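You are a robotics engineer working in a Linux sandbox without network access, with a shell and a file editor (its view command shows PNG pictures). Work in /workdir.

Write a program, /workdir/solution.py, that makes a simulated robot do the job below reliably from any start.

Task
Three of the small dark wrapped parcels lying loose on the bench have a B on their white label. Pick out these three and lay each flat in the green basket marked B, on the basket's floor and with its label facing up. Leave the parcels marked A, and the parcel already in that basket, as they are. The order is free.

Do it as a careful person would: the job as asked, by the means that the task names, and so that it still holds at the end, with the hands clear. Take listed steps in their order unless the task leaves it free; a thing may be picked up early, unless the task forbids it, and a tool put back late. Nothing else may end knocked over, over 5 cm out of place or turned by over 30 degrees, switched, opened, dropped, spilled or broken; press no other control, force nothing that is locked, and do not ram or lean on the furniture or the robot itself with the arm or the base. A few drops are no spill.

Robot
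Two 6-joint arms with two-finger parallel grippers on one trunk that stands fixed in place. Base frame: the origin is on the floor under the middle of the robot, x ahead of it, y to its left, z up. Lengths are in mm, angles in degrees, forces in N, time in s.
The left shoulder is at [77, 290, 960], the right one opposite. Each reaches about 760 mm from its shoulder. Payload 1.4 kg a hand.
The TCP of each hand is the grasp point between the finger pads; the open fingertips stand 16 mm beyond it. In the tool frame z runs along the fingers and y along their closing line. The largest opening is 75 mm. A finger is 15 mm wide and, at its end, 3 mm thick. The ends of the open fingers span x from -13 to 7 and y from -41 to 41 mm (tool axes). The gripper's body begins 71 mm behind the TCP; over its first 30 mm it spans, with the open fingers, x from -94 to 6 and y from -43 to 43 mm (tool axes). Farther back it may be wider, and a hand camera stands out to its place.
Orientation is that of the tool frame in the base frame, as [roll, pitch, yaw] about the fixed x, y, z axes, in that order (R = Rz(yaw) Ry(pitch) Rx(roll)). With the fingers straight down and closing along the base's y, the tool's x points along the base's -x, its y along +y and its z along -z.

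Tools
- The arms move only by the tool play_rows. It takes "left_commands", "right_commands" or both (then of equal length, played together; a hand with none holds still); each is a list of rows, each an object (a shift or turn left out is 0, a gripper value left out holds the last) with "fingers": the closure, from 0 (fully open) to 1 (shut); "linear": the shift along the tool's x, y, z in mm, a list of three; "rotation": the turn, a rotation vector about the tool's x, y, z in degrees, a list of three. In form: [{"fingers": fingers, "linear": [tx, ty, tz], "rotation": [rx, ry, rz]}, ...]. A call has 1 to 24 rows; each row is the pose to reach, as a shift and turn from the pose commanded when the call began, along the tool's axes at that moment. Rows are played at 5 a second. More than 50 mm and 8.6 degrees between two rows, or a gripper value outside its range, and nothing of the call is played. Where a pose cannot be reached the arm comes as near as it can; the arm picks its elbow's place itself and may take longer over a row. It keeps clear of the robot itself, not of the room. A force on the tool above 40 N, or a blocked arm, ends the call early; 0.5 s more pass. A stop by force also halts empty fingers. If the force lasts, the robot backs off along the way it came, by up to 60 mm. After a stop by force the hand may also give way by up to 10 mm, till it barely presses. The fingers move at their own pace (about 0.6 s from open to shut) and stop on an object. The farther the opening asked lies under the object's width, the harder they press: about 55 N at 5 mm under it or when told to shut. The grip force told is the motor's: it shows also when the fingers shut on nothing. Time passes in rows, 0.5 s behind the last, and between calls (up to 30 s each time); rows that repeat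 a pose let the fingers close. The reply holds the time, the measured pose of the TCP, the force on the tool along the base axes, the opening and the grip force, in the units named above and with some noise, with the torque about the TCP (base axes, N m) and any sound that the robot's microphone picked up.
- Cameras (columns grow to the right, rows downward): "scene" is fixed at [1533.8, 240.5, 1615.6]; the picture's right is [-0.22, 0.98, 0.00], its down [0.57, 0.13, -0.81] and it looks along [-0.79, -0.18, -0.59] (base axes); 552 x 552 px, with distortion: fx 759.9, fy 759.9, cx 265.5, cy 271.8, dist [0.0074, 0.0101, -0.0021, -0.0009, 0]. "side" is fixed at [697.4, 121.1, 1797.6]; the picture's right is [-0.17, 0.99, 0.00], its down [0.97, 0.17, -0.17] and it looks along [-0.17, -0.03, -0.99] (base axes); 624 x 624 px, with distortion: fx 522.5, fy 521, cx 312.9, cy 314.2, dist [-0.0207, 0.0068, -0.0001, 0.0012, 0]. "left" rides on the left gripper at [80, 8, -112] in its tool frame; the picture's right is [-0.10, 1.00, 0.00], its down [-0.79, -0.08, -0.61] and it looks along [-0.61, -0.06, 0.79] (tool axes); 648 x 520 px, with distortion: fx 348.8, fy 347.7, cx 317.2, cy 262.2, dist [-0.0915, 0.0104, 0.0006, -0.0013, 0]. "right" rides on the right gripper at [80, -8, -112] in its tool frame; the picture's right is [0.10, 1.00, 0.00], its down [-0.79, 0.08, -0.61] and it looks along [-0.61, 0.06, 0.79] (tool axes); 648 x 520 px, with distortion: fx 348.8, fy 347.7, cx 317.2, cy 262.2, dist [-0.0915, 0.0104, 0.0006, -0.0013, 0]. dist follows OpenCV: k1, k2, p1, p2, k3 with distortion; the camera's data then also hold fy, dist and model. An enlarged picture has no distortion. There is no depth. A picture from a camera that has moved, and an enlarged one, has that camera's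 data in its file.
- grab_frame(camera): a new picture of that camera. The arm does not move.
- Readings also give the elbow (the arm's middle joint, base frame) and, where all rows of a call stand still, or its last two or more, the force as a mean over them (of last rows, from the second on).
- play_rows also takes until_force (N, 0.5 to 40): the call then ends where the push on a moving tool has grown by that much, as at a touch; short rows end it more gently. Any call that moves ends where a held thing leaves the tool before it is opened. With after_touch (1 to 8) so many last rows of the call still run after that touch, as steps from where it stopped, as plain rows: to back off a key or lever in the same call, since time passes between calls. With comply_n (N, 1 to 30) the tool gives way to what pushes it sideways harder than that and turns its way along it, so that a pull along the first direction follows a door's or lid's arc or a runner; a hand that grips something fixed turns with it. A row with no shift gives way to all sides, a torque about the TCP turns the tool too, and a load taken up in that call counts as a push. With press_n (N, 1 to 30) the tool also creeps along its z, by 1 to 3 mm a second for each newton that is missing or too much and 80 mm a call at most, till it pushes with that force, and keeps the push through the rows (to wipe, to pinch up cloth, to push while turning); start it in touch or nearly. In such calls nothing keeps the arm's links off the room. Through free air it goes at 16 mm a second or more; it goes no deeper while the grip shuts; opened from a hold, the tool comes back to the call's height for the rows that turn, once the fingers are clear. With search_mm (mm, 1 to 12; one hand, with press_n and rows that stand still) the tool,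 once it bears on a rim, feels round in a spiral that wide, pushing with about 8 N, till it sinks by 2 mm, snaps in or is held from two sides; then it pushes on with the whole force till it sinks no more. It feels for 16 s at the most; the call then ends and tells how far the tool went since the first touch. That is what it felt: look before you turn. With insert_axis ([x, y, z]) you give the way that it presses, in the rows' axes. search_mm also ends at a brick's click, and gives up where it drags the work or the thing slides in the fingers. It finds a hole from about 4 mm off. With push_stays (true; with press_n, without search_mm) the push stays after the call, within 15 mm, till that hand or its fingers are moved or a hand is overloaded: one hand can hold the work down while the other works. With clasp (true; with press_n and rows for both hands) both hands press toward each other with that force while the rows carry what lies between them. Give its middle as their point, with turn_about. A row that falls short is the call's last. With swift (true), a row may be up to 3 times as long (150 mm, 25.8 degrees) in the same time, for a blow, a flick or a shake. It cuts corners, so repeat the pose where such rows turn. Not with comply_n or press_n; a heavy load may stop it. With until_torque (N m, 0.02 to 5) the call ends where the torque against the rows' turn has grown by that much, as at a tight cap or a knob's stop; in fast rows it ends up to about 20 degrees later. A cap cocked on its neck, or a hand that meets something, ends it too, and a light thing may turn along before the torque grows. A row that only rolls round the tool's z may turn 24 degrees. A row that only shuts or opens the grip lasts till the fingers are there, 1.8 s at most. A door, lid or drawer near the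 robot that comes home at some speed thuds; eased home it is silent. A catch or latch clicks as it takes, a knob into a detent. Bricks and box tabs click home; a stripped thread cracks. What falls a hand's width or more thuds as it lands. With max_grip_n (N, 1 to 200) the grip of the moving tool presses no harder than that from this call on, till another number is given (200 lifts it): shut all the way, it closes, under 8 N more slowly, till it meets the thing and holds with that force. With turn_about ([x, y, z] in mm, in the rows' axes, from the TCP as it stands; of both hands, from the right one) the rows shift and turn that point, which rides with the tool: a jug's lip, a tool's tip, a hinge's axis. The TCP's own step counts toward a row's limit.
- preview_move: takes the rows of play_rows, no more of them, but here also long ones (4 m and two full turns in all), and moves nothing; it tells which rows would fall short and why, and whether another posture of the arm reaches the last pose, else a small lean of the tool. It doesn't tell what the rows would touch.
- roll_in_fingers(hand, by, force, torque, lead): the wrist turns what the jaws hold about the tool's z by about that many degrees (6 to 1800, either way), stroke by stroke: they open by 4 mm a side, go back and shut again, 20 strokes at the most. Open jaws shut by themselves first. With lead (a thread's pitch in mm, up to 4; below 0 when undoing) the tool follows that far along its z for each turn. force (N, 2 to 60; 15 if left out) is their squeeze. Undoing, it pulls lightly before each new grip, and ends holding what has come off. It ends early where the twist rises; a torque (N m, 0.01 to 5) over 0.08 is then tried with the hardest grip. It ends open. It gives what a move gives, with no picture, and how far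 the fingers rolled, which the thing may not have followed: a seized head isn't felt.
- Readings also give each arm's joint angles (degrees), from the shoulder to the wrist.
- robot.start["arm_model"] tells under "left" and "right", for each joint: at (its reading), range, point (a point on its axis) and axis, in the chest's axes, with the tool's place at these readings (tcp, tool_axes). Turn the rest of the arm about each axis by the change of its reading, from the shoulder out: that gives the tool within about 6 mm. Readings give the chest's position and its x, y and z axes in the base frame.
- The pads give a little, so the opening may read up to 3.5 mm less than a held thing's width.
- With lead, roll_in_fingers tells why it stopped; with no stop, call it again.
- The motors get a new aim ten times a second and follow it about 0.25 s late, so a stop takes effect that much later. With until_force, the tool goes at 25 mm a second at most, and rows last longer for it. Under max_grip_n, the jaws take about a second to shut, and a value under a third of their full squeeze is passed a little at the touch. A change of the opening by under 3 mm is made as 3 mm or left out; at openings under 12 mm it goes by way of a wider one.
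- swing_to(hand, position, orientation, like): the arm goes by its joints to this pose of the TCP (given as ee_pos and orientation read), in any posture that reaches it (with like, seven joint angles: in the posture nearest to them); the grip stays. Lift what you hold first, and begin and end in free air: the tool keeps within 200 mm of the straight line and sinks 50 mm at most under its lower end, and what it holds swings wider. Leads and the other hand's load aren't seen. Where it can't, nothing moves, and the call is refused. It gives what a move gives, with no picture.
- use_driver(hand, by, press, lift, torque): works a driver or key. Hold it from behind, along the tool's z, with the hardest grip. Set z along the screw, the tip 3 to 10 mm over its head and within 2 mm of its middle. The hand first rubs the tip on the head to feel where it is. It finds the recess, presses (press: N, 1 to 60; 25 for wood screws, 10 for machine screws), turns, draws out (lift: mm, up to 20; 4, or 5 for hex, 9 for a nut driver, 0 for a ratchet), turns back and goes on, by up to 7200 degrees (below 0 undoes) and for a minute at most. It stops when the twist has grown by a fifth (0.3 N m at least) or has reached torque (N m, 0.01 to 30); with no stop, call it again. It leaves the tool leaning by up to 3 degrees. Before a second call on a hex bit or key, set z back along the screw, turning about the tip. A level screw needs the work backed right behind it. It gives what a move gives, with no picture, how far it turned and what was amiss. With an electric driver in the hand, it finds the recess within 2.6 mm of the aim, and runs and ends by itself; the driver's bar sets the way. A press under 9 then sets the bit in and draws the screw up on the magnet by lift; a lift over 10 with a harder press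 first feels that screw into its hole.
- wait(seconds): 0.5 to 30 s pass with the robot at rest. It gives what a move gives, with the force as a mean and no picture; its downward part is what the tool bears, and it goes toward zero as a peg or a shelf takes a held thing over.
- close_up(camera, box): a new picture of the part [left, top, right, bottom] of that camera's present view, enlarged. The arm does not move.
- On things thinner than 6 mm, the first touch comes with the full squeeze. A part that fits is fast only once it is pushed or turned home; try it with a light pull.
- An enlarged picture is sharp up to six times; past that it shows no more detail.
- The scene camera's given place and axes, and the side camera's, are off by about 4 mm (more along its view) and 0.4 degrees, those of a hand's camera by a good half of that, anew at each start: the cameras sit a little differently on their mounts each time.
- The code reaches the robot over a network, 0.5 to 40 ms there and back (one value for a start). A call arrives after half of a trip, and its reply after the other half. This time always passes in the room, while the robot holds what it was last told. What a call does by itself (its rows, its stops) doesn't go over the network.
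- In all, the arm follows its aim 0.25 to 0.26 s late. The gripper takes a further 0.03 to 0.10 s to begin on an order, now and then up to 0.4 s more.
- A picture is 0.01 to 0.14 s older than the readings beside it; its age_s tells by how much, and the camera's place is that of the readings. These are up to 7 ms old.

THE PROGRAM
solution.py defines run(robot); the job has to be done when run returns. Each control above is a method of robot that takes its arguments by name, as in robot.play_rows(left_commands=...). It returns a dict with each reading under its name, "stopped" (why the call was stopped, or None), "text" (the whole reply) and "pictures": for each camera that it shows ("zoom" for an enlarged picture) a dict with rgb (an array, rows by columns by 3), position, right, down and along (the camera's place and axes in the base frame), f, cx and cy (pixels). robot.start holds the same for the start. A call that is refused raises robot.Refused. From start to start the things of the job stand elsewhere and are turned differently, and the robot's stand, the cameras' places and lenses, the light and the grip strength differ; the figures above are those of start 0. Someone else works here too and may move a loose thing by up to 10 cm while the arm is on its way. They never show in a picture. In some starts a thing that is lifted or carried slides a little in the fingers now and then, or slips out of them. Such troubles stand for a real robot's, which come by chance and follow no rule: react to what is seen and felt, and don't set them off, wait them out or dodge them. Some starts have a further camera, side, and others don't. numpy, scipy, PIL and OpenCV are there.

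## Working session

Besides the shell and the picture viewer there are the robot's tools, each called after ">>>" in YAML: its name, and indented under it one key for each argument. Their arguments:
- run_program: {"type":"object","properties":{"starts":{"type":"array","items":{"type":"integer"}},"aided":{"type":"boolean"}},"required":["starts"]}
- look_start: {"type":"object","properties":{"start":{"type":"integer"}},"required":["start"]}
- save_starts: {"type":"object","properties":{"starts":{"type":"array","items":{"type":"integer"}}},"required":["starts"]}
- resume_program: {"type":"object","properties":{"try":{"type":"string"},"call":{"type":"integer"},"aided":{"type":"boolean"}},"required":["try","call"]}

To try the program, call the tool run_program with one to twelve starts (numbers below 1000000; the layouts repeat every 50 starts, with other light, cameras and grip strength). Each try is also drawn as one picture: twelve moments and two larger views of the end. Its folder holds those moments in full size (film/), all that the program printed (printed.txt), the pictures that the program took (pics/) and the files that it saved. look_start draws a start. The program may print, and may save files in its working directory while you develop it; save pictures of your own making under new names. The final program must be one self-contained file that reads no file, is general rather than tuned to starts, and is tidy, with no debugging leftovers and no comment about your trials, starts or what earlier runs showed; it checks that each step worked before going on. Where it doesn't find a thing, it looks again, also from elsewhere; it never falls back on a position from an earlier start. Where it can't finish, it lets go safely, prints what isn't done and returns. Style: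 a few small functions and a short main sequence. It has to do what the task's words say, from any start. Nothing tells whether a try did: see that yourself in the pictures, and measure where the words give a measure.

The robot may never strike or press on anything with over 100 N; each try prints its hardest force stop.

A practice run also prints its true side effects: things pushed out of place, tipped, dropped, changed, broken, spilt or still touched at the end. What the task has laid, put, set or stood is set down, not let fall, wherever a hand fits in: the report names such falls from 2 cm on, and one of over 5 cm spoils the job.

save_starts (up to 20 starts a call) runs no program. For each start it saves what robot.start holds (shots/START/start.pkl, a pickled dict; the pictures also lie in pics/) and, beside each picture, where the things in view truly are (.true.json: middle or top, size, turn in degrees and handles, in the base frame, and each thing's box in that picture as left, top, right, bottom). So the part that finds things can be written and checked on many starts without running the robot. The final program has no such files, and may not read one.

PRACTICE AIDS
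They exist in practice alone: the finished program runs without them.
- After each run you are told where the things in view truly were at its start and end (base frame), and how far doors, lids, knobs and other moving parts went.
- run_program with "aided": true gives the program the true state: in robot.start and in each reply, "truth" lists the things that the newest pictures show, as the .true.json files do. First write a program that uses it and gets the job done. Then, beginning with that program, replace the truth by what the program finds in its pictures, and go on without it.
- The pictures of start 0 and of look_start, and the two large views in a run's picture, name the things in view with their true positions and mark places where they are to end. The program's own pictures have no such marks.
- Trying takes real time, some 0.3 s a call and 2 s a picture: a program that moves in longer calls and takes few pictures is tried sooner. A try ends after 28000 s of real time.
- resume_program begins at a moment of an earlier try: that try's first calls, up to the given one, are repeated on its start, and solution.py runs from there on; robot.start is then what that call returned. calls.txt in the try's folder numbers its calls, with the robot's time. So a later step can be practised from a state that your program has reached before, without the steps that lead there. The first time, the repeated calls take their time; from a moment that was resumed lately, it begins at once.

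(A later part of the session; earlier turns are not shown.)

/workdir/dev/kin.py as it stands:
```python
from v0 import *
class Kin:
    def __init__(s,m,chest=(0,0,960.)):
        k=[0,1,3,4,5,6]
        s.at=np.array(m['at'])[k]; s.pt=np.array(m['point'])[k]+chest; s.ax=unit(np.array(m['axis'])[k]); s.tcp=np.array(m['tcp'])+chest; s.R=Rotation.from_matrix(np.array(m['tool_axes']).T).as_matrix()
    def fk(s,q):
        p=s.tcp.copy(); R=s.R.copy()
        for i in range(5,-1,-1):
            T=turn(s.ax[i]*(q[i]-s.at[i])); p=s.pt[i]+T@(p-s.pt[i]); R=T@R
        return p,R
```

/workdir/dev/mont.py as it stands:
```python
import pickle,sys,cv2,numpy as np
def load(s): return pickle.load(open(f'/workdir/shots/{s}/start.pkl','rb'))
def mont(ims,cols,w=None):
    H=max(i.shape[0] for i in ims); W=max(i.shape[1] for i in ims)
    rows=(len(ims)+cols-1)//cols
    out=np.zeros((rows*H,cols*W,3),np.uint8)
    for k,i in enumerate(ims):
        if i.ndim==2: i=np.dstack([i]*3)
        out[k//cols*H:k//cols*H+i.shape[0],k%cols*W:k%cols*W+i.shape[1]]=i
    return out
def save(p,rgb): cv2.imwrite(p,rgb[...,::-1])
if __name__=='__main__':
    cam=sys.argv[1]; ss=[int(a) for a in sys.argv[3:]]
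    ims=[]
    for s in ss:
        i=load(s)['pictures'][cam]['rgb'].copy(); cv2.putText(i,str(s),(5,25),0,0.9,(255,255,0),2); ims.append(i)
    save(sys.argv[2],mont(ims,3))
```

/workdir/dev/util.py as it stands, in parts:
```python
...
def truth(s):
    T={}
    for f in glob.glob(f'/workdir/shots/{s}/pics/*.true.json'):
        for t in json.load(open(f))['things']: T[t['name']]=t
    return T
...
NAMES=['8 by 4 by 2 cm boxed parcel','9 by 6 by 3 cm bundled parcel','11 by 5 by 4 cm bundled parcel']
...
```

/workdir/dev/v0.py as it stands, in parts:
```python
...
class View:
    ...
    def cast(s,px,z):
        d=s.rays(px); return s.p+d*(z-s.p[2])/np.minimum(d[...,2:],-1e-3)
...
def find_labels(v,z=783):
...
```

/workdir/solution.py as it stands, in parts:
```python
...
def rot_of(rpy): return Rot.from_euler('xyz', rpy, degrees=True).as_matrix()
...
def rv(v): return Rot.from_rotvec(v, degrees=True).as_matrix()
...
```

```bash
cd /workdir && cat dev/err5.py && cat dev/an1.py && cat solution.py
```

```text
from err4 import *
import err
def parts(m):
    a,r,z0,i1,z2,i2,a0,b0,r0,a1,b1,hb,hz,hlo=m; b=134.5
    rim=np.vstack([ring(a,b,r,z0),ring(a-i1,b-i1,r-i1,z2),ring(a-i2,b-i2,r-i2,hz)])
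    body=np.vstack([ring(a0,b0,r0,750.5),ring(a1,b1,r0,840)])
    han=np.vstack([ring(171,hb,3,hlo,2),ring(170,hb,3,845,2),ring(165,hb,3,850,2)])
    return rim,body,han
M0=np.array([170,34,833,1.5,843,7,142,105.5,18,156,119,47,848.,835])
L0=np.array([[52,33,0,4,-.5],[52,34,1,-1,-.5],[60,30.5,0,1,-.5]])
def labs(T,L):
    return np.vstack([(np.array([[1,1,0],[-1,1,0],[-1,-1,0],[1,-1,0]])*[l[0]/2,l[1]/2,0]+[l[2],l[3],T[n]['size'][2]/2+l[4]])@turn([0,0,T[n]['yaw']]).T+T[n]['centre'] for n,l in zip(NAMES,L)])
SIG=np.r_[1.5,3,3,4,3,3,[1.5]*3,[.25]*3]
def herr(x,o):
    p0,R0=o['K'].fk(o['q']); p1,R1=o['K'].fk(o['q']+x[:6]); R=o['R']; cam=o['v'].p
    v=copy.copy(o['v']); D=R1@R0.T; v.p=o['p']+p1-p0+D@(cam-o['p']+R@x[6:9]); v.R=D@R@turn(x[9:12])@R.T@v.R
    return v,np.r_[p1-p0,Rotation.from_matrix(D).as_rotvec(degrees=True)]
if __name__=='__main__':
    O=collect(); g=np.r_[M0,L0.ravel()]; g0=g.copy(); G={}
    for o in O: G.setdefault((o['s'],o['h']),[]).append(o)
    X={k:np.zeros(12 if 'K' in v[0] else 6) for k,v in G.items()}
    def cam(x,o): return herr(x,o)[0] if 'K' in o else shifted(o['v'],x,o['p'])
    def one(w,o,ps,L,sc): return rob(np.r_[gap(w,ps,o['c'],o['e'])*.4,(w.project(labs(o['T'],L)[o['A']])-o['b']).ravel()],sc)
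    for sc,gate in ((10,70),(4,30),(2,12),(1.5,8),(1,8),(1,8),(1,8)):
        ps=parts(g[:14]); L=g[14:].reshape(3,5); JJ=np.eye(len(g))/4; Jr=(g-g0)/4
        for k,V in G.items():
            sig=SIG if 'K' in V[0] else V[0]['sig']
            for o in V:
                w=cam(X[k],o); o['e']=o['E'][np.abs(gap(w,ps,o['c'],o['E']))<gate]; P=labs(o['T'],L); A=[];b=[]
                for qq in o['Q']:
                    for j in range(3):
                        u=w.project(P[4*j:4*j+4])
                        if np.linalg.norm(u.mean(0)-qq.mean(0))<gate+10 and 0.75<cv2.contourArea(np.float32(u))/cv2.contourArea(np.float32(qq))<1.3:
                            idx=np.linalg.norm((u-u.mean(0))[:,None]-(qq-qq.mean(0)),axis=2).argmin(1); A+=list(range(4*j,4*j+4)); b+=list(qq[idx])
                o['A']=np.array(A,int); o['b']=np.reshape(b,(-1,2))
            def res(x,ps=ps,L=L): return np.concatenate([one(cam(x,o),o,ps,L,sc) for o in V]+[x/sig*2])
            r=least_squares(res,X[k],max_nfev=8); X[k]=r.x
            if sc<3:
                Jm=np.column_stack([(res(r.x,parts((g+.1*d)[:14]),(g+.1*d)[14:].reshape(3,5))-r.fun)/.1 for d in np.eye(len(g))]); Jm-=r.jac@np.linalg.lstsq(r.jac,Jm,rcond=None)[0]
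                JJ+=Jm.T@Jm; Jr+=Jm.T@r.fun
        if sc<3: g-=np.linalg.solve(JJ,Jr)
    print(g[:14]); print(g[14:].reshape(3,5)); ps=parts(g[:14]); L=g[14:].reshape(3,5)
    for k,V in G.items():
        if 'K' not in V[0]: continue
        D=[];Er=[];M=[]
        for o in V:
            w,e=herr(X[k],o); Er.append(e); M.append(np.median(np.abs(gap(w,ps,o['c'],o['e']))) if len(o['e']) else 0)
            D.append(least_squares(lambda d:np.r_[one(shifted(w,d,o['p']),o,ps,L,1.5),d[:3]/3,d[3:]/1],np.zeros(6)).x)
        print(k,X[k],'med px',np.mean(M).round(1)); print('      rest sd',np.std(D,0),'max',np.abs(D).max(0),'tcp err',np.mean(Er,0)[:3],np.std(Er,0)[:3])
    pickle.dump((g,X),open('dev/fit5.pkl','wb'))
import sys; sys.path.insert(0,'dev')
from util import truth,NAMES,load,rot_of
from p0 import *
np.set_printoptions(suppress=True,precision=1,linewidth=200)
st=load(0)
for h in('left','right'): print(ik(h,np.array(st[h+'_ee_pos']),rot_of(st[h+'_orientation'])),st[h+'_joint angles'])
for s in range(30):
    T=truth(s); B=np.array(T['basket']['centre']); o=f'{s} {B[:2]}'
    for n in NAMES:
        t=T[n]; L,W,H=t['size']; h='left' if t['centre'][1]>B[1] else 'right'
        boxes=[(*T[m]['centre'][:2],T[m]['yaw'],*T[m]['size'][:2],T[m]['foot_top_z'][1]) for m in NAMES if m!=n]
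        flip,lean,roll,skew,off=mesh([0,180],np.arange(-30,51,5),[-12,-6,0,6,12],[-12,0,12],[-14,0,14])
        R=tool(t['yaw']+flip+skew,lean,roll); w=min(75,W+22)
        p=np.array(t['centre'])+spin(2,t['yaw']+flip)[:,:,0]*off[:,None]; p[:,2]=750+H*.25-tip_z(R,w)
        k=reach(h,p,R); c=np.full(len(p),-99.); c[k]=sweep(h,p[k],R[k],hand(w),B,boxes)
        ok=c>8; pure=ok&(roll==0)&(skew==0)&(off==0)
        if pure.any(): o+=f' | pure {lean[pure].min()}..{lean[pure].max()}'
        elif ok.any(): i=np.argmin(np.where(ok,abs(roll)+abs(skew)+abs(off)/2,999)); o+=f' | SOME n={ok.sum()} {lean[ok].min()}..{lean[ok].max()} {roll[i],skew[i],off[i]}'.replace('np.int64','')
        else: o+=f' | NONE reach={k.sum()} c={c.max():.0f}'
    print(o)
import pickle, time
import numpy as np, cv2
from scipy.spatial.transform import Rotation as Rot

def rot_of(rpy): return Rot.from_euler('xyz', rpy, degrees=True).as_matrix()
def rpy_of(R): return Rot.from_matrix(R).as_euler('xyz', degrees=True)
def rv(v): return Rot.from_rotvec(v, degrees=True).as_matrix()
DOWN = np.diag([-1., 1, -1])
def tool(yaw, lean=0, roll=0): return rv([0,0,yaw]) @ rv([0,-lean,0]) @ rv([roll,0,0]) @ DOWN
class Bot:
    def __init__(s, robot): s.r=robot; s.last=robot.start; s.log=[]; s.loud=False
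    def pose(s,h): return np.array(s.last[h+'_ee_pos']), rot_of(s.last[h+'_orientation'])
    def call(s,name,**k):
        r=getattr(s.r,name)(**k)
        if 'left_ee_pos' in r or 'right_ee_pos' in r: s.last={**s.last,**r}
        s.log.append((name,k,r))
        return r
    def move(s,h,p,R,step=30,fingers=None,hold=0,**k):
        p0,R0=s.pose(h)
        d=R0.T@(np.array(p)-p0); w=Rot.from_matrix(R0.T@R).as_rotvec(degrees=True)
        n=int(max(1,np.ceil(np.linalg.norm(d)/step),np.ceil(np.linalg.norm(w)/8)))
        rows=[{'linear':(d*i/n).tolist(),'rotation':(w*i/n).tolist()} for i in range(1,n+1)]
        rows+= [dict(rows[-1])]*hold
        if fingers is not None:
            for r in rows: r['fingers']=fingers
        r=s.call('play_rows',**{h+'_commands':rows},**k)
        p1,R1=s.pose(h)
        if s.loud: print('move',h,np.round(p),'err',(p1-p).round(1),Rot.from_matrix(R1@R.T).as_rotvec(degrees=True).round(1),'F',r[h+'_ft_force'],'q',r[h+'_joint angles'],r['stopped'],r['time'])
        return r
    def zoom(s,cam,p,half):
        c=s.r.start['pictures'][cam]; d=np.array(p)-c['position']; z=d@c['along']
        u=c['cx']+c['f']*(d@c['right'])/z; v=c['cy']+c['f']*(d@c['down'])/z; k=half*c['f']/z
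        H,W=c['rgb'].shape[:2]
        return s.call('close_up',camera=cam,box=[int(max(0,u-k)),int(max(0,v-k)),int(min(W,u+k)),int(min(H,v+k))])
    def dump(s): pickle.dump((s.r.start,s.log),open('log.pkl','wb'))

def run(robot):
    b=Bot(robot); h='left'
    def tr(n):
        t=[t for t in b.last['truth'] if t['name'].startswith(n)][0]; return t['centre'],t['yaw'],t['tilt']
    def say(tag,n='9'): r=b.last; print(tag,r[h+'_ee_pos'],r[h+'_orientation'],'F',r[h+'_ft_force'],'w',r[h+'_gripper_width'],r[h+'_finger_force'],r['stopped'],tr(n))
    def go(p,R,**k): b.move(h,p,R,**k); b.move(h,p,R)
    c=np.array(tr('9')[0]); R=tool(0,30)
    go([c[0]-8,c[1],860],R,fingers=1); go([c[0]-8,c[1],815],R); say('above')
    r=b.move(h,[c[0]-8,c[1],770],R,step=4,until_force=6); say('touch'); print([l for l in r['text'].split('\n') if not l.startswith(('right','chest','left_'))])
    p,R1=b.pose(h)
    r=b.move(h,p+[-50,0,0],R1,step=5,press_n=5,insert_axis=(R1.T@[0,0,-1]).tolist()); say('drag press5')
    p,R1=b.pose(h)
    r=b.move(h,p+[0,40,0],R1,step=5); say('drag plain')
    p,R1=b.pose(h); b.move(h,p+[0,0,60],R1); say('up')
    c,yaw,_=tr('8'); R=tool(yaw+180,10)
    go([c[0],c[1],860],R,fingers=0); go([c[0],c[1],800],R); go([c[0],c[1],776],R); say('around','8'); b.call('grab_frame',camera=h)
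    b.call('play_rows',left_commands=[{'fingers':1}]*3,max_grip_n=20); say('shut','8'); b.call('grab_frame',camera=h)
    b.move(h,[c[0],c[1],860],R); say('lift','8'); b.call('grab_frame',camera=h)
    go([c[0],c[1],795],R); say('low','8')
    b.move(h,[c[0],c[1],755],R,step=4,until_force=5); say('down','8')
    b.call('play_rows',left_commands=[{'fingers':0.25}]*3); say('open','8')
    b.move(h,[c[0],c[1],900],R); say('off','8')
    R=tool(10,62); go([600,440,900],R,fingers=1); go([560,455,840],R); say('lean')
    b.move(h,[560,455,775],R,step=4,until_force=12); say('camera down'); b.zoom('side',b.pose(h)[0]+[-80,0,0],150); p,R=b.pose(h); print(p+R@[86,8,-119])
    b.move(h,[560,455,900],R)
    b.dump()
```

```bash
cd /workdir && ls runs runs/* | head -80; cat dev/err4.py; ls runs/005_start2/pics; cat runs/005_start2/printed.txt | cut -c1-400
```

```text
runs:
003_start0
004_start1
004_start2
004_start28
004_start5
005_start2

runs/003_start0:
calls.txt
film
film.png
log.pkl
pics
printed.txt
solution.py

runs/004_start1:
calls.txt
film
film.png
log.pkl
pics
printed.txt
solution.py

runs/004_start2:
calls.txt
film
film.png
log.pkl
pics
printed.txt
solution.py

runs/004_start28:
calls.txt
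film
film.png
log.pkl
pics
printed.txt
solution.py

runs/004_start5:
calls.txt
film
film.png
log.pkl
pics
printed.txt
solution.py

runs/005_start2:
calls.txt
film
film.png
log.pkl
pics
printed.txt
solution.py
from err import *
from kin import *
from scipy.sparse import lil_matrix
def parts(m):
    a,b,r,z0,z1,ins,a0,b0,r0,a1,b1,ha,hb,hz=m
    rim=np.vstack([ring(a,b,r,z0),ring(a,b,r,z1-ins),ring(a-.3*ins,b-.3*ins,r-.3*ins,z1-.3*ins),ring(a-ins,b-ins,r-ins,z1)])
    body=np.vstack([ring(a0,b0,r0,750.5),ring(a1,b1,r0,840)])
    han=np.vstack([ring(ha,hb,3,hz-12,2),ring(ha,hb,3,hz-5,2),ring(ha-4,hb,3,hz,2)])
    return rim,body,han
M0=np.array([168,132,33,838,849.5,6,141.5,105.5,17,155,119,171,47,850.])
def gap(w,ps,c,e): return np.min([outline_gap(w,p+c,e) for p in ps],0) if len(e) else np.zeros(0)
def rob(d,sc): return np.sign(d)*sc*np.sqrt(np.log1p((d/sc)**2))
def collect():
    O=[]
    for s in (1,2,5,28):
        st,log=pickle.load(open(f'runs/004_start{s}/log.pkl','rb')); T=truth(s); c=np.r_[T['basket']['centre'][:2],0]
        for n,k,r in log:
            if n=='play_rows': last=r
            if n=='grab_frame' and k['camera'] in('left','right'):
                h=k['camera']; v=View(r['pictures'][h]); O.append(dict(s=s,h=h,c=c,v=v,E=basket_edge(v),Q=find_labels(v),p=np.array(last[h+'_ee_pos']),R=rot_of(last[h+'_orientation']),q=np.array(last[h+'_joint angles'])[[0,1,3,4,5,6]],T=T,K=Kin(st['arm_model'][h]),sig=np.r_[[8]*3,[4]*3],F=np.array(last[h+'_ft_force'])))
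            if n=='close_up' and k['box'][2]-k['box'][0]>170:
                v=View(r['pictures']['zoom']); O.append(dict(s=s,h=k['camera'],c=c,v=v,E=basket_edge(v),Q=[],p=v.p,T=T,sig=np.r_[[4]*3,[.4]*3]))
    return O
def match(o,w,gate):
    P=np.vstack([labpts(o['T'][n]) for n in NAMES]); A=[];b=[]
    for qq in o['Q']:
        for k in range(3):
            u=w.project(P[4*k:4*k+4])
            if np.linalg.norm(u.mean(0)-qq.mean(0))<gate+10 and 0.75<cv2.contourArea(np.float32(u))/cv2.contourArea(np.float32(qq))<1.3:
                idx=np.linalg.norm((u-u.mean(0))[:,None]-(qq-qq.mean(0)),axis=2).argmin(1); A+=list(P[4*k:4*k+4]); b+=list(qq[idx])
    return np.reshape(A,(-1,3)),np.reshape(b,(-1,2))
if __name__=='__main__':
    O=collect(); m=M0.copy()
    for o in O: o['x']=np.zeros(6)
    for sc,gate in ((10,60),(4,25),(1.5,10),(1,5),(.7,4),(.7,4),(.7,4)):
        ps=parts(m); JJ=np.eye(len(m))/9; Jr=(m-M0)/9
        for o in O:
            v,p=o['v'],o['p']; w=shifted(v,o['x'],p); e=o['E'][np.abs(gap(w,ps,o['c'],o['E']))<gate]
            def res(x,ps=ps): return np.r_[rob(gap(shifted(v,x,p),ps,o['c'],e),sc)*.5,x/o['sig']]
            r=least_squares(res,o['x'],max_nfev=10); o['x']=r.x; o['sd']=np.sqrt(np.diag(np.linalg.inv(r.jac.T@r.jac))); o['med']=np.median(np.abs(r.fun[:-6]))*2
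            if sc<2:
                Jm=np.column_stack([(res(r.x,parts(m+.2*d))-r.fun)/.2 for d in np.eye(len(m))]); Jm-=r.jac@np.linalg.lstsq(r.jac,Jm,rcond=None)[0]
                JJ+=Jm.T@Jm; Jr+=Jm.T@r.fun
        if sc<2: m-=np.linalg.solve(JJ,Jr); print(m,np.mean([o['med'] for o in O]).round(2))
    for o in O:
        if o['s'] in(2,28) and o['h'] in('left','right'):
            w=shifted(o['v'],o['x'],o['p']); A,b=match(o,w,10)
            print(o['s'],o['h'],o['p'].round(),o['x'],o['sd'],o['med'].round(1),(w.project(A)-b).reshape(-1,4,2).mean(1).ravel())
    pickle.dump(m,open('dev/basket_m.pkl','wb'))
000_left.json
000_left.png
000_right.json
000_right.png
000_scene.json
000_scene.png
000_side.json
000_side.png
018_left.json
018_left.png
021_left.json
021_left.png
023_left.json
023_left.png
037_zoom.json
037_zoom.png
above [499.0, 330.8, 815.4] [179.8, 30.3, -179.9] F [1.7, 0.5, 1.4] w 0.0 46.0 None ([505.0, 330.0, 767.0], 114.0, 0)
touch [502.3, 330.7, 797.8] [179.8, 31.4, -179.9] F [0.0, 0.1, 0.2] w 0.0 45.9 stopped in row 8 (left hand): the force on the tool changed by as much as was asked; the commanded pose now lies on the row's line, as far along as the tool got ([511.0, 330.0, 767.0], 114.0, 0)
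['time: 7.4', "left joints allow a turn about the tool's z of: [110.0, -120.0]", "stopped in row 8 (left hand): the force on the tool changed by as much as was asked; the commanded pose now lies on the row's line, as far along as the tool got"]
drag press5 [489.5, 329.8, 795.5] [179.5, 39.9, 179.7] F [4.4, -0.7, 5.1] w 0.0 45.7 None ([507.0, 329.0, 769.0], 114.0, 10)
drag plain [481.3, 364.2, 794.0] [-179.3, 38.8, 179.3] F [-4.8, -3.2, 7.8] w 0.0 45.7 None ([498.0, 361.0, 767.0], 113.0, 0)
up [453.8, 364.6, 818.8] [-179.3, 30.0, -179.6] F [-1.8, -0.4, -0.7] w 0.0 45.8 None ([486.0, 362.0, 767.0], 115.0, 0)
around [443.7, 210.7, 774.4] [-180.0, 10.1, -153.0] F [2.8, -0.5, 0.9] w 75.0 0.0 None ([529.0, 249.0, 762.0], -154.0, 0)
shut [443.5, 210.6, 774.3] [-180.0, 10.1, -153.1] F [-1.0, 0.3, 1.1] w 0.0 0.1 None ([529.0, 249.0, 762.0], -154.0, 0)
lift [439.3, 212.1, 850.4] [179.1, 9.0, -153.3] F [-1.1, 0.9, -2.9] w 0.0 0.0 None ([529.0, 249.0, 762.0], -154.0, 0)
low [442.5, 211.8, 793.8] [-179.9, 9.9, -153.0] F [-6.7, 0.3, 1.7] w 0.0 0.0 None ([529.0, 249.0, 762.0], -154.0, 0)
down [444.4, 209.9, 766.0] [-179.9, 10.0, -153.1] F [1.6, -0.8, 0.9] w 0.0 0.1 stopped in row 10 (left hand): the force on the tool changed by as much as was asked; the commanded pose now lies on the row's line, as far along as the tool got ([529.0, 249.0, 762.0], -154.0, 0)
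open [443.1, 205.3, 767.7] [-179.5, 9.5, -153.0] F [-0.3, -1.0, 1.0] w 56.2 0.1 None ([529.0, 249.0, 762.0], -154.0, 0)
off [439.6, 211.4, 891.5] [179.1, 9.1, -153.1] F [2.2, -1.0, -1.5] w 56.2 0.1 None ([529.0, 249.0, 762.0], -154.0, 0)
lean [558.9, 456.3, 837.1] [-179.9, 61.7, -169.9] F [1.1, 0.9, 1.0] w 0.0 3.4 None ([486.0, 362.0, 767.0], 115.0, 0)
camera down [557.7, 455.2, 780.0] [-179.9, 61.4, -169.9] F [0.4, 0.0, 0.4] w 0.0 3.1 stopped in row 16 (left hand): the force on the tool changed by as much as was asked; the commanded pose now lies on the row's line, as far along as the tool got ([486.0, 362.0, 767.0], 115.0, 0)
[412.88247017 437.74094599 761.45102465]
```

View /workdir/start0/pics/000_scene.png

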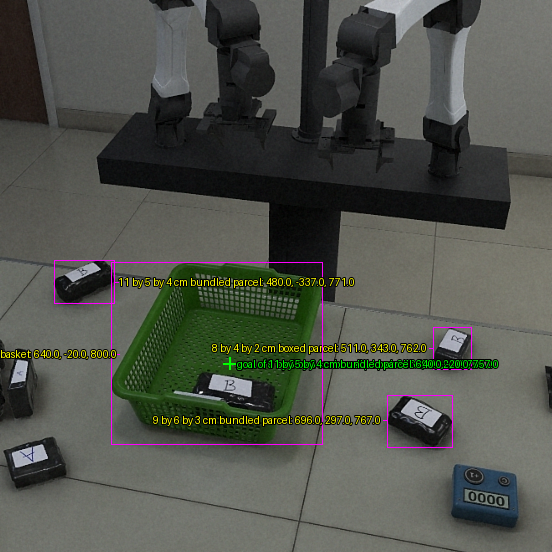

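View /workdir/start0/pics/000_side.png

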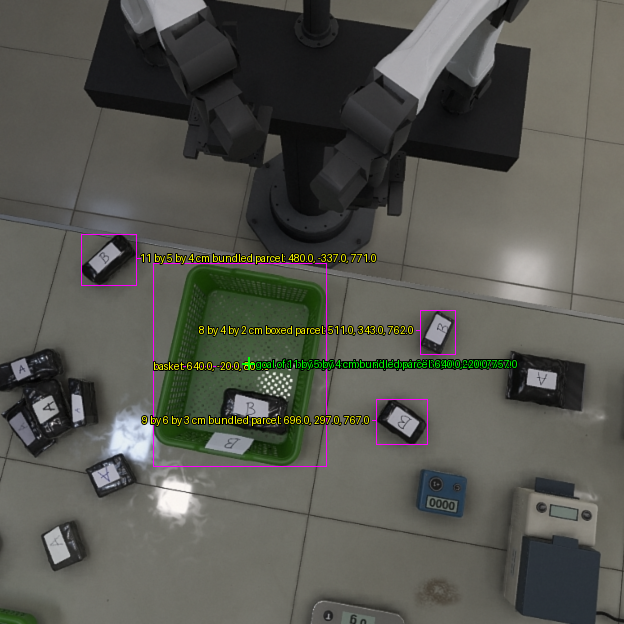

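```bash
cd /workdir && cat > dev/p1.py <<'EOF'
import numpy as np
BENCH=750.; FLOOR=754.; CARRY=920.
def spin(axis,deg):
    a=np.radians(deg); c,s=np.cos(a),np.sin(a); R=np.zeros(np.shape(a)+(3,3)); i,j=(axis+1)%3,(axis+2)%3
    R[...,axis,axis]=1; R[...,i,i]=R[...,j,j]=c; R[...,j,i]=s; R[...,i,j]=-s
    return R
def tool(yaw,lean,roll): return spin(2,yaw)@spin(0,roll)@spin(1,180-np.asarray(lean))
def T(R): return np.swapaxes(R,-1,-2)
BASE={'left':np.array([60,300,960.]),'right':np.array([60,-300,960.])}
TOOL=np.array([44.3,0,166.3])
def ik(h,p,R):
    w=p-R@TOOL-BASE[h]; a1=np.degrees(np.arctan2(w[...,1],w[...,0])); M=spin(2,-a1)@R
    pitch=np.arctan2(M[...,0,2],M[...,2,2])%(2*np.pi)
    r=np.hypot(w[...,0],w[...,1])-20-74*np.sin(pitch); z=w[...,2]-74*np.cos(pitch)
    c=(r*r+z*z-264**2-252.3**2)/(2*264*252.3)
    bend=np.arccos(np.clip(c,-1,1))-np.maximum(c-1,0)
    a2=np.degrees(np.arctan2(r,z)-np.arctan2(252.3*np.sin(bend),264+252.3*np.cos(bend))); a3=np.degrees(bend)+13.77
    return np.stack([a1,a2,a3,np.degrees(pitch)-a2-a3,-np.degrees(np.arcsin(M[...,1,2])),np.degrees(np.arctan2(M[...,1,0],M[...,1,1]))],-1)
LOW=np.array([-100,-20,28,-86,-80,-114]); HIGH=np.array([100,130,155,86,80,114])
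def slack(h,p,R):
    q=ik(h,p,R); return np.minimum(q-LOW,HIGH-q).min(-1)
def chain(pts,step=12):
    pts=np.array(pts,float)
    return np.vstack([np.linspace(a,b,int(np.linalg.norm((b-a)[:3])/step)+1,endpoint=False) for a,b in zip(pts,pts[1:])]+[pts[-1:]])
def hand(w):
    f=chain([(5,27,-66,0),(5,27,-54,0),(5,3,16,0),(-12,3,16,0),(-62,23,-42,0),(-93,27,-54,0),(5,27,-54,0)],14)+[0,w/2,0,0]
    b=chain([(-94,0,-72,0),(-94,43,-72,0),(6,43,-72,0),(6,0,-72,0)],20)
    h=np.vstack([f,b]); return np.vstack([h,h*[1,-1,1,1],chain([(6,6,-119,7),(70,8,-119,7)],16),[(86,8,-119,15)]])
def rrect(u,half,r):
    d=np.abs(u)-half+r; return extr(d[...,0],d[...,1])-r
def extr(h,v): return np.sqrt(np.maximum(h,0)**2+np.maximum(v,0)**2)+np.minimum(np.maximum(h,v),0)
def basket_gap(P,B):
    u=P[...,:2]-B[:2]; z=P[...,2]
    return extr(np.maximum(-rrect(u,np.array((140,103.5)),16)-np.minimum(z-754,85)/6,rrect(u,np.array((171,134.5)),32)),z-847)
def box_gap(P,b):
    x,y,yaw,L,W,top=b; u=(P[...,:2]-np.stack([x,y],-1)[...,None,:])@spin(2,yaw)[...,:2,:2]; return extr(rrect(u,np.array((L/2,W/2)),8),P[...,2]-top)
def outline(L,W,z): return np.c_[chain([(L/2-2,W/2-2),(2-L/2,W/2-2),(2-L/2,2-W/2),(L/2-2,2-W/2),(L/2-2,W/2-2)],24)[:-1],].dot(np.eye(2,3))+[0,0,z]
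def raised(h,p,R,up):
    az=np.degrees(np.arctan2(*(p-BASE[h]).T[1::-1])); Z=spin(2,az); top=p+up*((CARRY-p[:,2])/up[:,2])[:,None]
    ts=np.arange(0,25,4.); s=np.array([slack(h,top,Z@spin(1,-t)@T(Z)@R) for t in ts]); k=(np.minimum(s,10)-ts[:,None]/20).argmax(0)
    return [(p+f*(top-p),Z@spin(1,-ts[k]*f)@T(Z)@R) for f in (0,.12,.25,.4,.55,.7)],s[k,np.arange(len(k))]
def risk(c): return np.where(c>0,10*np.exp(-np.maximum(c,0)/4),10-2.5*c)
def place(h,size,B,boxes,x,lean0=None):
    """x: px,py,yaw,lean,roll,grasp lean"""
    L,W,H=size; px,py,yaw,lean,roll,l0=x.T
    R=tool(yaw,lean,roll); Rp=R@T(tool(0*l0,l0,0*l0)); o=outline(L,W,0)-[0,0,H/2]
    O=o@T(Rp); cz=FLOOR-O[...,2].min(1); c=np.c_[px+B[0],py+B[1],cz]; fall=cz-FLOOR-H/2
    p=c+Rp[:,:,2]*(H*.33-H/2)-R[:,:,2]*14
    S=hand(W+10); path,s=raised(h,p,R,np.tile([0,0,1.],(len(p),1)))
    held=(O+(c-p)[:,None])@R; cl=99; hc=99
    for pp,RR in path:
        P=pp[:,None]+S[:,:3]@T(RR); d=basket_gap(P,B)
        if pp is path[0][0]:
            P0=P
            for b in boxes: d=np.minimum(d,box_gap(P,b))
        cl=np.minimum(cl,(d-S[:,3]).min(1))
    Q=O+c[:,None]; d=basket_gap(Q,B)
    for b in boxes: d=np.minimum(d,box_gap(Q,b))
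    hc=d.min(1); s=np.minimum(s,slack(h,p,R))
    return risk(cl)+risk(hc)+risk(s)+(fall/8)**2,np.concatenate([P0-S[:,3:]*[0,0,1],Q],1),(c[:,0],c[:,1],yaw,L,W,FLOOR+H),np.c_[cl,hc,s,fall]
EOF
cat > dev/an2.py <<'EOF'
import sys,time; sys.path.insert(0,'dev')
from p1 import *
np.set_printoptions(suppress=True,precision=0,linewidth=200)
SZ=[(86,57,33),(78,44,23),(109,50,42)]; HS=['left','left','right']
rng=np.random.default_rng(0)
lo=np.array([-115,-80,-120,-15,-20,15]); hi=np.array([100,80,120,50,20,15.])
lo[5],hi[5]=float(sys.argv[1]),float(sys.argv[2])
for bx in(540,590,640):
  for by in(-70,30):
    t0=time.time(); B=np.array([bx,by,0.]); boxes=[(np.array(bx+85.),np.array(by+36.),90,131,71,802)]
    C=[]
    for h,sz in zip(HS,SZ):
        x=rng.uniform(lo,hi,(8000,6)); c=place(h,sz,B,boxes,x)[0]; C.append(x[np.argsort(c)[:250]])
    def cost(X,full=False):
        o=[place(h,sz,B,boxes,X[:,i]) for i,(h,sz) in enumerate(zip(HS,SZ))]
        g=[box_gap(o[j][1],o[i][2]).min(1) for i in range(3) for j in range(i+1,3)]
        if full: return [np.r_[X[0,i],o[i][3][0]] for i in range(3)],np.array(g).ravel()
        return sum(a[0] for a in o)+sum(risk(a) for a in g)
    X=np.stack([c[rng.integers(250,size=3000)] for c in C],1); c=cost(X)
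    k=np.argsort(c)[:150]; X=X[k]; c=c[k]
    for it in range(120):
        Y=np.clip(X+rng.normal(size=X.shape)*(hi-lo)*.06*rng.uniform(0.1,1,(len(X),1,1))*(rng.random((len(X),3,1))<.5),lo,hi); d=cost(Y); k=d<c; X[k]=Y[k]; c[k]=d[k]
        if it%20==19: k=np.argsort(c)[:75].repeat(2); X=X[k]; c=c[k]
    i=c.argmin(); a,g=cost(X[i:i+1],True); print(bx,by,round(c[i],1),*a,g,round(time.time()-t0))
EOF
echo "x y yaw lean roll l0 | hand held slack fall"; (python dev/an2.py -10 45 > /tmp/a1.txt &  python dev/an2.py 10 10 > /tmp/a2.txt; wait); cat /tmp/a1.txt; echo; cat /tmp/a2.txt
```

```text
x y yaw lean roll l0 | hand held slack fall
540 -70 13.2 [ -8.  42. -87.  20.  13.  13.  15.  18.  23.  10.] [-75. -35.  20.   3. -20.  -1.  15.  26.  18.   9.] [  4. -46. 100.  16.  -5.  -8.  13.  15.  14.  21.] [15.  9. 11.] 4
540 30 11.6 [ -4. -36.   1.  13. -20.  13.  13.  13.  20.   8.] [ -2.  42. -87.  21.   9.  20.  10.  23.  19.   3.] [-76.  33.  17.  23.   5.   5.   7.  14.  11.  17.] [12. 17. 10.] 4
590 -70 16.8 [ -2.  33. -77.  31.  15.  36.   6.  13.  16.  10.] [-87.  22.  -1.  19.  -7.  20.   5.  15.  15.   3.] [-67. -40.  -4.  17. -17.  31.  13.   9.  17.  17.] [17. 18.  7.] 4
590 30 11.2 [ -0. -33.  78.  -2. -19.   2.   8.  11.  10.  10.] [-83. -25.  -5.  14. -17.  14.  17.  17.  23.   6.] [-66.  45.   4.  22.  18.  10.   9.  23.  20.  16.] [14. 17. 13.] 4
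640 -70 33.9 [-75. -34.  -5.  31. -20.  32.   2.  17.   7.   9.] [-45.  45. -82.  27.  16.  32.   0.  15.   9.   8.] [ 10. -33.  84.  36. -16.  12.   8.  12.  12.  25.] [14.  7. 18.] 4
640 30 20.9 [ -6.  31. -74.  27.  17.  39.  12.  14.  13.  15.] [-72. -38.   5.  20. -18.  27.  13.  28.  17.  10.] [-76.  31.  -2.  30.  15.   2.   6.  27.  16.  27.] [16. 10. 19.] 4

540 -70 10.1 [ -2.  50. -97.   8.  17.  10.  13.  10.  17.   8.] [-88.  34.  -2.  16.   6.  10.   7.  16.  12.   6.] [-61. -36. -11.  20. -10.  10.   8.  26.  17.  12.] [16. 15. 11.] 4
540 30 12.0 [  1. -38.  15.   6. -20.  10.  14.  11.   9.  11.] [ -3.  48. -69.   9.   9.  10.   8.  12.  22.   4.] [-77.  20.   4.  29.   3.  10.  10.  19.  28.  17.] [17. 14. 13.] 4
590 -70 21.8 [-77. -46.  -4.  27. -17.  10.   4.  22.  18.  18.] [-85.  23.  -3.  19.  -7.  10.   3.  18.  15.   8.] [ -1.  34. -74.  17.  20.  10.  15.  10.  11.  12.] [ 6. 18.  7.] 4
590 30 13.5 [-83. -30.  -3.  11. -14.  10.  17.  13.  22.   7.] [-47.  49. -93.  11.   4.  10.  15.  17.  16.   2.] [  6. -17.  92.  32. -16.  10.   9.  15.  14.  23.] [15.  9. 13.] 4
640 -70 41.9 [-68. -36. -14.  36. -16.  10.   6.  25.   7.  23.] [-18.  41. -64.  36.  17.  10.   0.  24.  12.  20.] [-64.  33.   4.  39.   9.  10.  11.  35.  36.  26.] [15.  6. 14.] 4
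640 30 19.4 [-75. -38.  -9.  28. -14.  10.  12.  25.  18.  17.] [-18.  44. -88.  16.  20.  10.  18.  21.  14.   9.] [-72.  43.   4.  32.  16.  10.   8.  23.  14.  23.] [21. 12.  7.] 4
```

```bash
cd /workdir && cat > dev/an3.py <<'EOF'
import sys; sys.path.insert(0,'dev')
from util import truth,NAMES
from p1 import *
np.set_printoptions(suppress=True,precision=0,linewidth=200)
T0=truth(0); print([(k,v.get('size'),v.get('centre')) for k,v in T0.items()])
import pickle
st,log=pickle.load(open('runs/005_start2/log.pkl','rb')); print([(t['name'],t.get('centre'),t.get('size')) for t in st['truth']])
for s in range(30):
    Tt=truth(s); B=np.array(Tt['basket']['centre']); o=f'{s} {B[:2]}'
    for n in NAMES:
        t=Tt[n]; P=outline(*t['size'][:2],751)@spin(2,t['yaw']).T+[*t['centre'][:2],0]
        o+=f" | {np.array(t['centre'][:2])-B[:2]} {t['yaw']%180:.0f} rim {rrect(P[:,:2]-B[:2],np.array((171,134.5)),32).min():.0f}"
    print(o)
EOF
python dev/an3.py
```

```text
[('8 by 4 by 2 cm boxed parcel', [78.0, 44.0, 23.0], [511.0, 343.0, 762.0]), ('basket', [269.0, 342.0, 100.0], [640.0, -20.0, 800.0]), ('9 by 6 by 3 cm bundled parcel', [86.0, 57.0, 33.0], [696.0, 297.0, 767.0]), ('11 by 5 by 4 cm bundled parcel', [109.0, 50.0, 42.0], [480.0, -337.0, 771.0])]
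[('8 by 4 by 2 cm boxed parcel', [444.0, 211.0, 762.0], [78.0, 44.0, 23.0]), ('basket', [540.0, -20.0, 800.0], [269.0, 342.0, 100.0]), ('9 by 6 by 3 cm bundled parcel', [505.0, 330.0, 767.0], [86.0, 57.0, 33.0]), ('11 by 5 by 4 cm bundled parcel', [452.0, -324.0, 771.0], [109.0, 50.0, 42.0]), ('unsealed soft mailer', [470.0, 568.0, 765.0], [151.0, 95.0, 30.0]), ('13 by 7 by 5 cm bundled parcel', [625.0, 16.0, 778.0], [131.0, 71.0, 48.0])]
0 [640. -20.] | [-129.  363.] 163 rim 199 | [ 56. 317.] 65 rim 134 | [-160. -317.] 144 rim 140
1 [590. -20.] | [-183.  285.] 166 rim 123 | [-51. 269.] 156 rim 94 | [ -29. -207.] 53 rim 17
2 [540. -20.] | [-96. 231.] 27 rim 62 | [-35. 350.] 114 rim 167 | [ -88. -304.] 155 rim 126
3 [640.  30.] | [-142.  366.] 91 rim 195 | [ 55. 203.] 84 rim 25 | [-103. -259.] 65 rim 67
4 [640.  30.] | [-186.  336.] 95 rim 168 | [-44. 228.] 26 rim 52 | [-153. -220.] 76 rim 33
5 [540. -70.] | [-172.  335.] 82 rim 162 | [112. 243.] 165 rim 72 | [ -50. -292.] 45 rim 104
6 [540.  30.] | [-162.  250.] 73 rim 75 | [ 35. 347.] 30 rim 169 | [ -95. -297.] 25 rim 119
7 [640. -70.] | [-131.  173.] 175 rim 15 | [-30. 202.] 58 rim 19 | [-179. -283.] 123 rim 101
8 [640. -70.] | [-195.  306.] 177 rim 151 | [-55. 243.] 3 rim 80 | [ -85. -339.] 121 rim 148
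9 [640. -20.] | [-105.  329.] 107 rim 153 | [ 55. 227.] 95 rim 49 | [ -70. -337.] 87 rim 149
10 [640. -70.] | [-151.  250.] 160 rim 84 | [110. 243.] 127 rim 60 | [ -21. -246.] 53 rim 56
11 [640. -70.] | [-113.  192.] 84 rim 19 | [-12. 351.] 107 rim 170 | [-119. -221.] 90 rim 34
12 [540.  30.] | [-93. 266.] 70 rim 90 | [-32. 365.] 176 rim 201 | [-191. -268.] 75 rim 89
13 [540. -70.] | [-156.  191.] 144 rim 19 | [ 34. 243.] 25 rim 67 | [-145. -233.] 41 rim 47
14 [590. -20.] | [-189.  219.] 98 rim 54 | [-18. 352.] 69 rim 170 | [ -17. -318.] 78 rim 127
15 [590.  30.] | [-160.  233.] 64 rim 59 | [-75. 211.] 80 rim 32 | [ -99. -284.] 127 rim 94
16 [590. -70.] | [-126.  330.] 78 rim 155 | [ 26. 357.] 89 rim 181 | [ -46. -232.] 136 rim 44
17 [590.  30.] | [-169.  196.] 143 rim 25 | [-45. 189.] 160 rim 16 | [ -60. -361.] 118 rim 169
18 [640. -20.] | [-72. 241.] 157 rim 74 | [ 76. 291.] 136 rim 109 | [-142. -297.] 65 rim 105
19 [540. -70.] | [-85. 303.] 66 rim 127 | [105. 181.] 179 rim 20 | [ -29. -305.] 109 rim 113
20 [540. -20.] | [-174.  332.] 25 rim 173 | [ 47. 353.] 83 rim 175 | [-119. -218.] 95 rim 29
21 [540. -20.] | [-77. 226.] 96 rim 53 | [ 46. 303.] 158 rim 129 | [-169. -258.] 125 rim 76
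22 [540. -20.] | [-176.  230.] 141 rim 59 | [ 83. 306.] 22 rim 132 | [ -27. -193.] 19 rim 20
23 [640. -70.] | [-151.  356.] 59 rim 180 | [-16. 325.] 24 rim 150 | [ -46. -249.] 102 rim 58
24 [590. -20.] | [-191.  187.] 152 rim 25 | [-46. 285.] 115 rim 102 | [-142. -311.] 171 rim 151
25 [540. -70.] | [-192.  316.] 131 rim 146 | [ 76. 288.] 95 rim 110 | [-110. -300.] 96 rim 111
26 [540. -20.] | [-94. 215.] 151 rim 45 | [-23. 336.] 126 rim 153 | [ -32. -194.] 24 rim 17
27 [540. -20.] | [-178.  260.] 153 rim 92 | [132. 292.] 36 rim 112 | [-108. -357.] 46 rim 169
28 [540. -20.] | [-44. 201.] 24 rim 33 | [ 31. 338.] 20 rim 165 | [  12. -173.] 0 rim 16
29 [540. -20.] | [-136.  254.] 143 rim 81 | [ 54. 226.] 101 rim 46 | [ -62. -209.] 30 rim 28
```

```bash
cd /workdir
cat > dev/chk1.py <<'EOF'
import sys; sys.path.insert(0,'dev')
from util import *
from p0 import ik,fk
from v0 import View,find_labels
mx=0
for s in range(30):
    st=load(s)
    for h in('left','right'):
        q=ik(h,np.array(st[h+'_ee_pos']),rot_of(st[h+'_orientation'])); mx=np.maximum(mx,np.abs(q-np.array(st[h+'_joint angles'])[[0,1,3,4,5,6]]))
print('ik dev',mx); print([ (j['range']) for j in st['arm_model']['left']['joints']] if 'joints' in st['arm_model']['left'] else st['arm_model']['left'])
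st,log=pickle.load(open('runs/004_start1/log.pkl','rb'))
C={h:(np.array(st[h+'_ee_pos']),rot_of(st[h+'_orientation'])) for h in('left','right')}
for n,k,r in log:
    if n=='close_up': z=r['pictures']['zoom']; print(k,z['rgb'].shape,round(z['f']),r.get('time'),list(r.keys())[:6])
    if n=='play_rows':
        for h in C:
            if h+'_commands' in k:
                row=k[h+'_commands'][-1]; p,R=C[h]; C[h]=(p+R@row['linear'],R@rv(row['rotation']))
                if h=='left': print(h,np.array(r[h+'_ee_pos']),'read-cmd',np.array(r[h+'_ee_pos'])-C[h][0],Rot.from_matrix(rot_of(r[h+'_orientation'])@C[h][1].T).as_rotvec(degrees=True),r[h+'_ft_force'],r['stopped'])
P=[]
for s in(1,2,5,28):
    st,log=pickle.load(open(f'runs/004_start{s}/log.pkl','rb'))
    for n,k,r in log:
        for c,pic in r.get('pictures',{}).items():
            v=View(pic)
            for q in find_labels(v):
                Q=v.cast(q,783); e=np.linalg.norm(Q-np.roll(Q,-1,0),axis=1)
                if e.min()<22: continue
                if e[0]+e[2]<e[1]+e[3]: q=np.roll(q,1,0)
                P.append(cv2.warpPerspective(v.rgb,cv2.getPerspectiveTransform(np.float32(q),np.float32([[0,0],[72,0],[72,48],[0,48]])),(74,50)))
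print(len(P)); save('view/patches.png',mont(P[:280],14))
EOF
python dev/chk1.py
```

```text
ik dev [85.6  0.1  0.2  0.1 91.5 85.4]
{'at': [26.91, 8.46, 0.0, 94.94, 76.29, 89.49, 26.8], 'range': [[-148.0, 173.0], [-88.0, 118.0], [0.0, 0.0], [2.0, 175.0], [-88.0, 88.0], [2.0, 178.0], [-118.0, 118.0]], 'point': [[60.0, 300.0, -40.9], [77.8, 290.9, 0.0], [77.8, 290.9, 0.0], [112.4, 273.4, 261.1], [337.4, 159.2, 262.7], [372.9, 141.2, 188.9], [337.8, 158.7, 153.4]], 'axis': [[0.0, 0.0, -1.0], [0.4526, 0.8917, 0.0], [0.0, 0.0, 0.0], [0.4526, 0.8917, 0.0], [0.4526, 0.8917, 0.0], [0.8917, -0.4526, 0.0053], [-0.0007, 0.0104, 0.9999]], 'slides': [False, False, False, False, False, False, False], 'tcp': [293.8, 157.4, 22.4], 'tool_axes': [[-1.0, 0.0019, -0.0007], [0.0019, 0.9999, -0.0104], [0.0007, -0.0104, -0.9999]]}
left [250.5 480.5 999.7] read-cmd [ 0.5  0.5 -0.3] [-0.1  0.5 -0.5] [1.7, 0.0, 2.2] None
{'camera': 'scene', 'box': [53, 198, 309, 454]} (552, 552, 3) 1224 None ['stopped', 'text', '2.15 times; it has an f, cx and cy of its own', 'truth', 'pictures']
{'camera': 'scene', 'box': [322, 324, 430, 432]} (552, 552, 3) 2902 None ['stopped', 'text', '5.11 times; it has an f, cx and cy of its own', 'truth', 'pictures']
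{'camera': 'scene', 'box': [257, 361, 372, 476]} (552, 552, 3) 2723 None ['stopped', 'text', '4.79 times; it has an f, cx and cy of its own', 'truth', 'pictures']
{'camera': 'scene', 'box': [84, 222, 175, 314]} (552, 552, 3) 3408 None ['stopped', 'text', '6.00 times; it has an f, cx and cy of its own', 'truth', 'pictures']
{'camera': 'side', 'box': [311, 217, 542, 447]} (624, 624, 3) 1445 None ['stopped', 'text', '2.69 times; it has an f, cx and cy of its own', 'truth', 'pictures']
{'camera': 'side', 'box': [213, 249, 302, 339]} (624, 624, 3) 3707 None ['stopped', 'text', '6.91 times; it has an f, cx and cy of its own', 'truth', 'pictures']
{'camera': 'side', 'box': [267, 212, 356, 301]} (624, 624, 3) 3748 None ['stopped', 'text', '6.98 times; it has an f, cx and cy of its own', 'truth', 'pictures']
{'camera': 'side', 'box': [443, 376, 539, 472]} (624, 624, 3) 3458 None ['stopped', 'text', '6.44 times; it has an f, cx and cy of its own', 'truth', 'pictures']
left [400.6 200.8 962. ] read-cmd [-1.5 -0.2  1.2] [-0.5 -0.1  0.5] [-4.4, 0.5, -0.8] None
left [450.  101.8 951.2] read-cmd [-0.6  1.9  3.3] [-0.3 -0.3 -0.1] [-4.1, 3.0, -0.7] None
left [516.8  75.8 949.6] read-cmd [-3.8 -2.4  3.4] [-0.5 -0.  -0.3] [-8.9, 4.0, -3.4] None
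left [525.   83.4 950.5] read-cmd [1.2 1.  3.8] [-0.6 -0.5 -0.1] [-3.2, 2.2, -0.9] None
left [517.9  77.9 950.1] read-cmd [-0.9 -1.1  3.9] [-0.1 -0.6  0.3] [2.7, -1.8, 1.3] None
left [506.5  29.4 932.3] read-cmd [ 6.  -1.9  6.1] [-0.9 -2.1  0.5] [-4.3, 2.9, -1.2] None
left [523.3  31.5 915.8] read-cmd [-0.6 -0.2 -7.2] [ 0.4  0.8 -0.4] [7.7, -3.4, 1.4] None
left [547.3 250.2 908.1] read-cmd [-1.8 -0.1  2. ] [ 0.3 -0.1  0.2] [-8.9, 0.5, -3.0] None
left [452.1 250.7 893.9] read-cmd [ 0.3  0.3 -4.3] [-0.3  0.5  0.5] [5.1, -0.2, 0.4] None
left [449.  296.8 906.4] read-cmd [-1.  -2.9  1.9] [-0.2 -0.1 -0.9] [-4.3, -0.8, -0.4] None
left [404.  202.5 953.3] read-cmd [ 1.3  0.6 -4.5] [0.3 0.8 0.5] [4.4, -1.4, 1.1] None
left [ 250.2  480.1 1002.1] read-cmd [-0.4 -0.9  1. ] [ 0.6 -0.1  0.2] [-2.3, -3.7, -3.1] None
396
```

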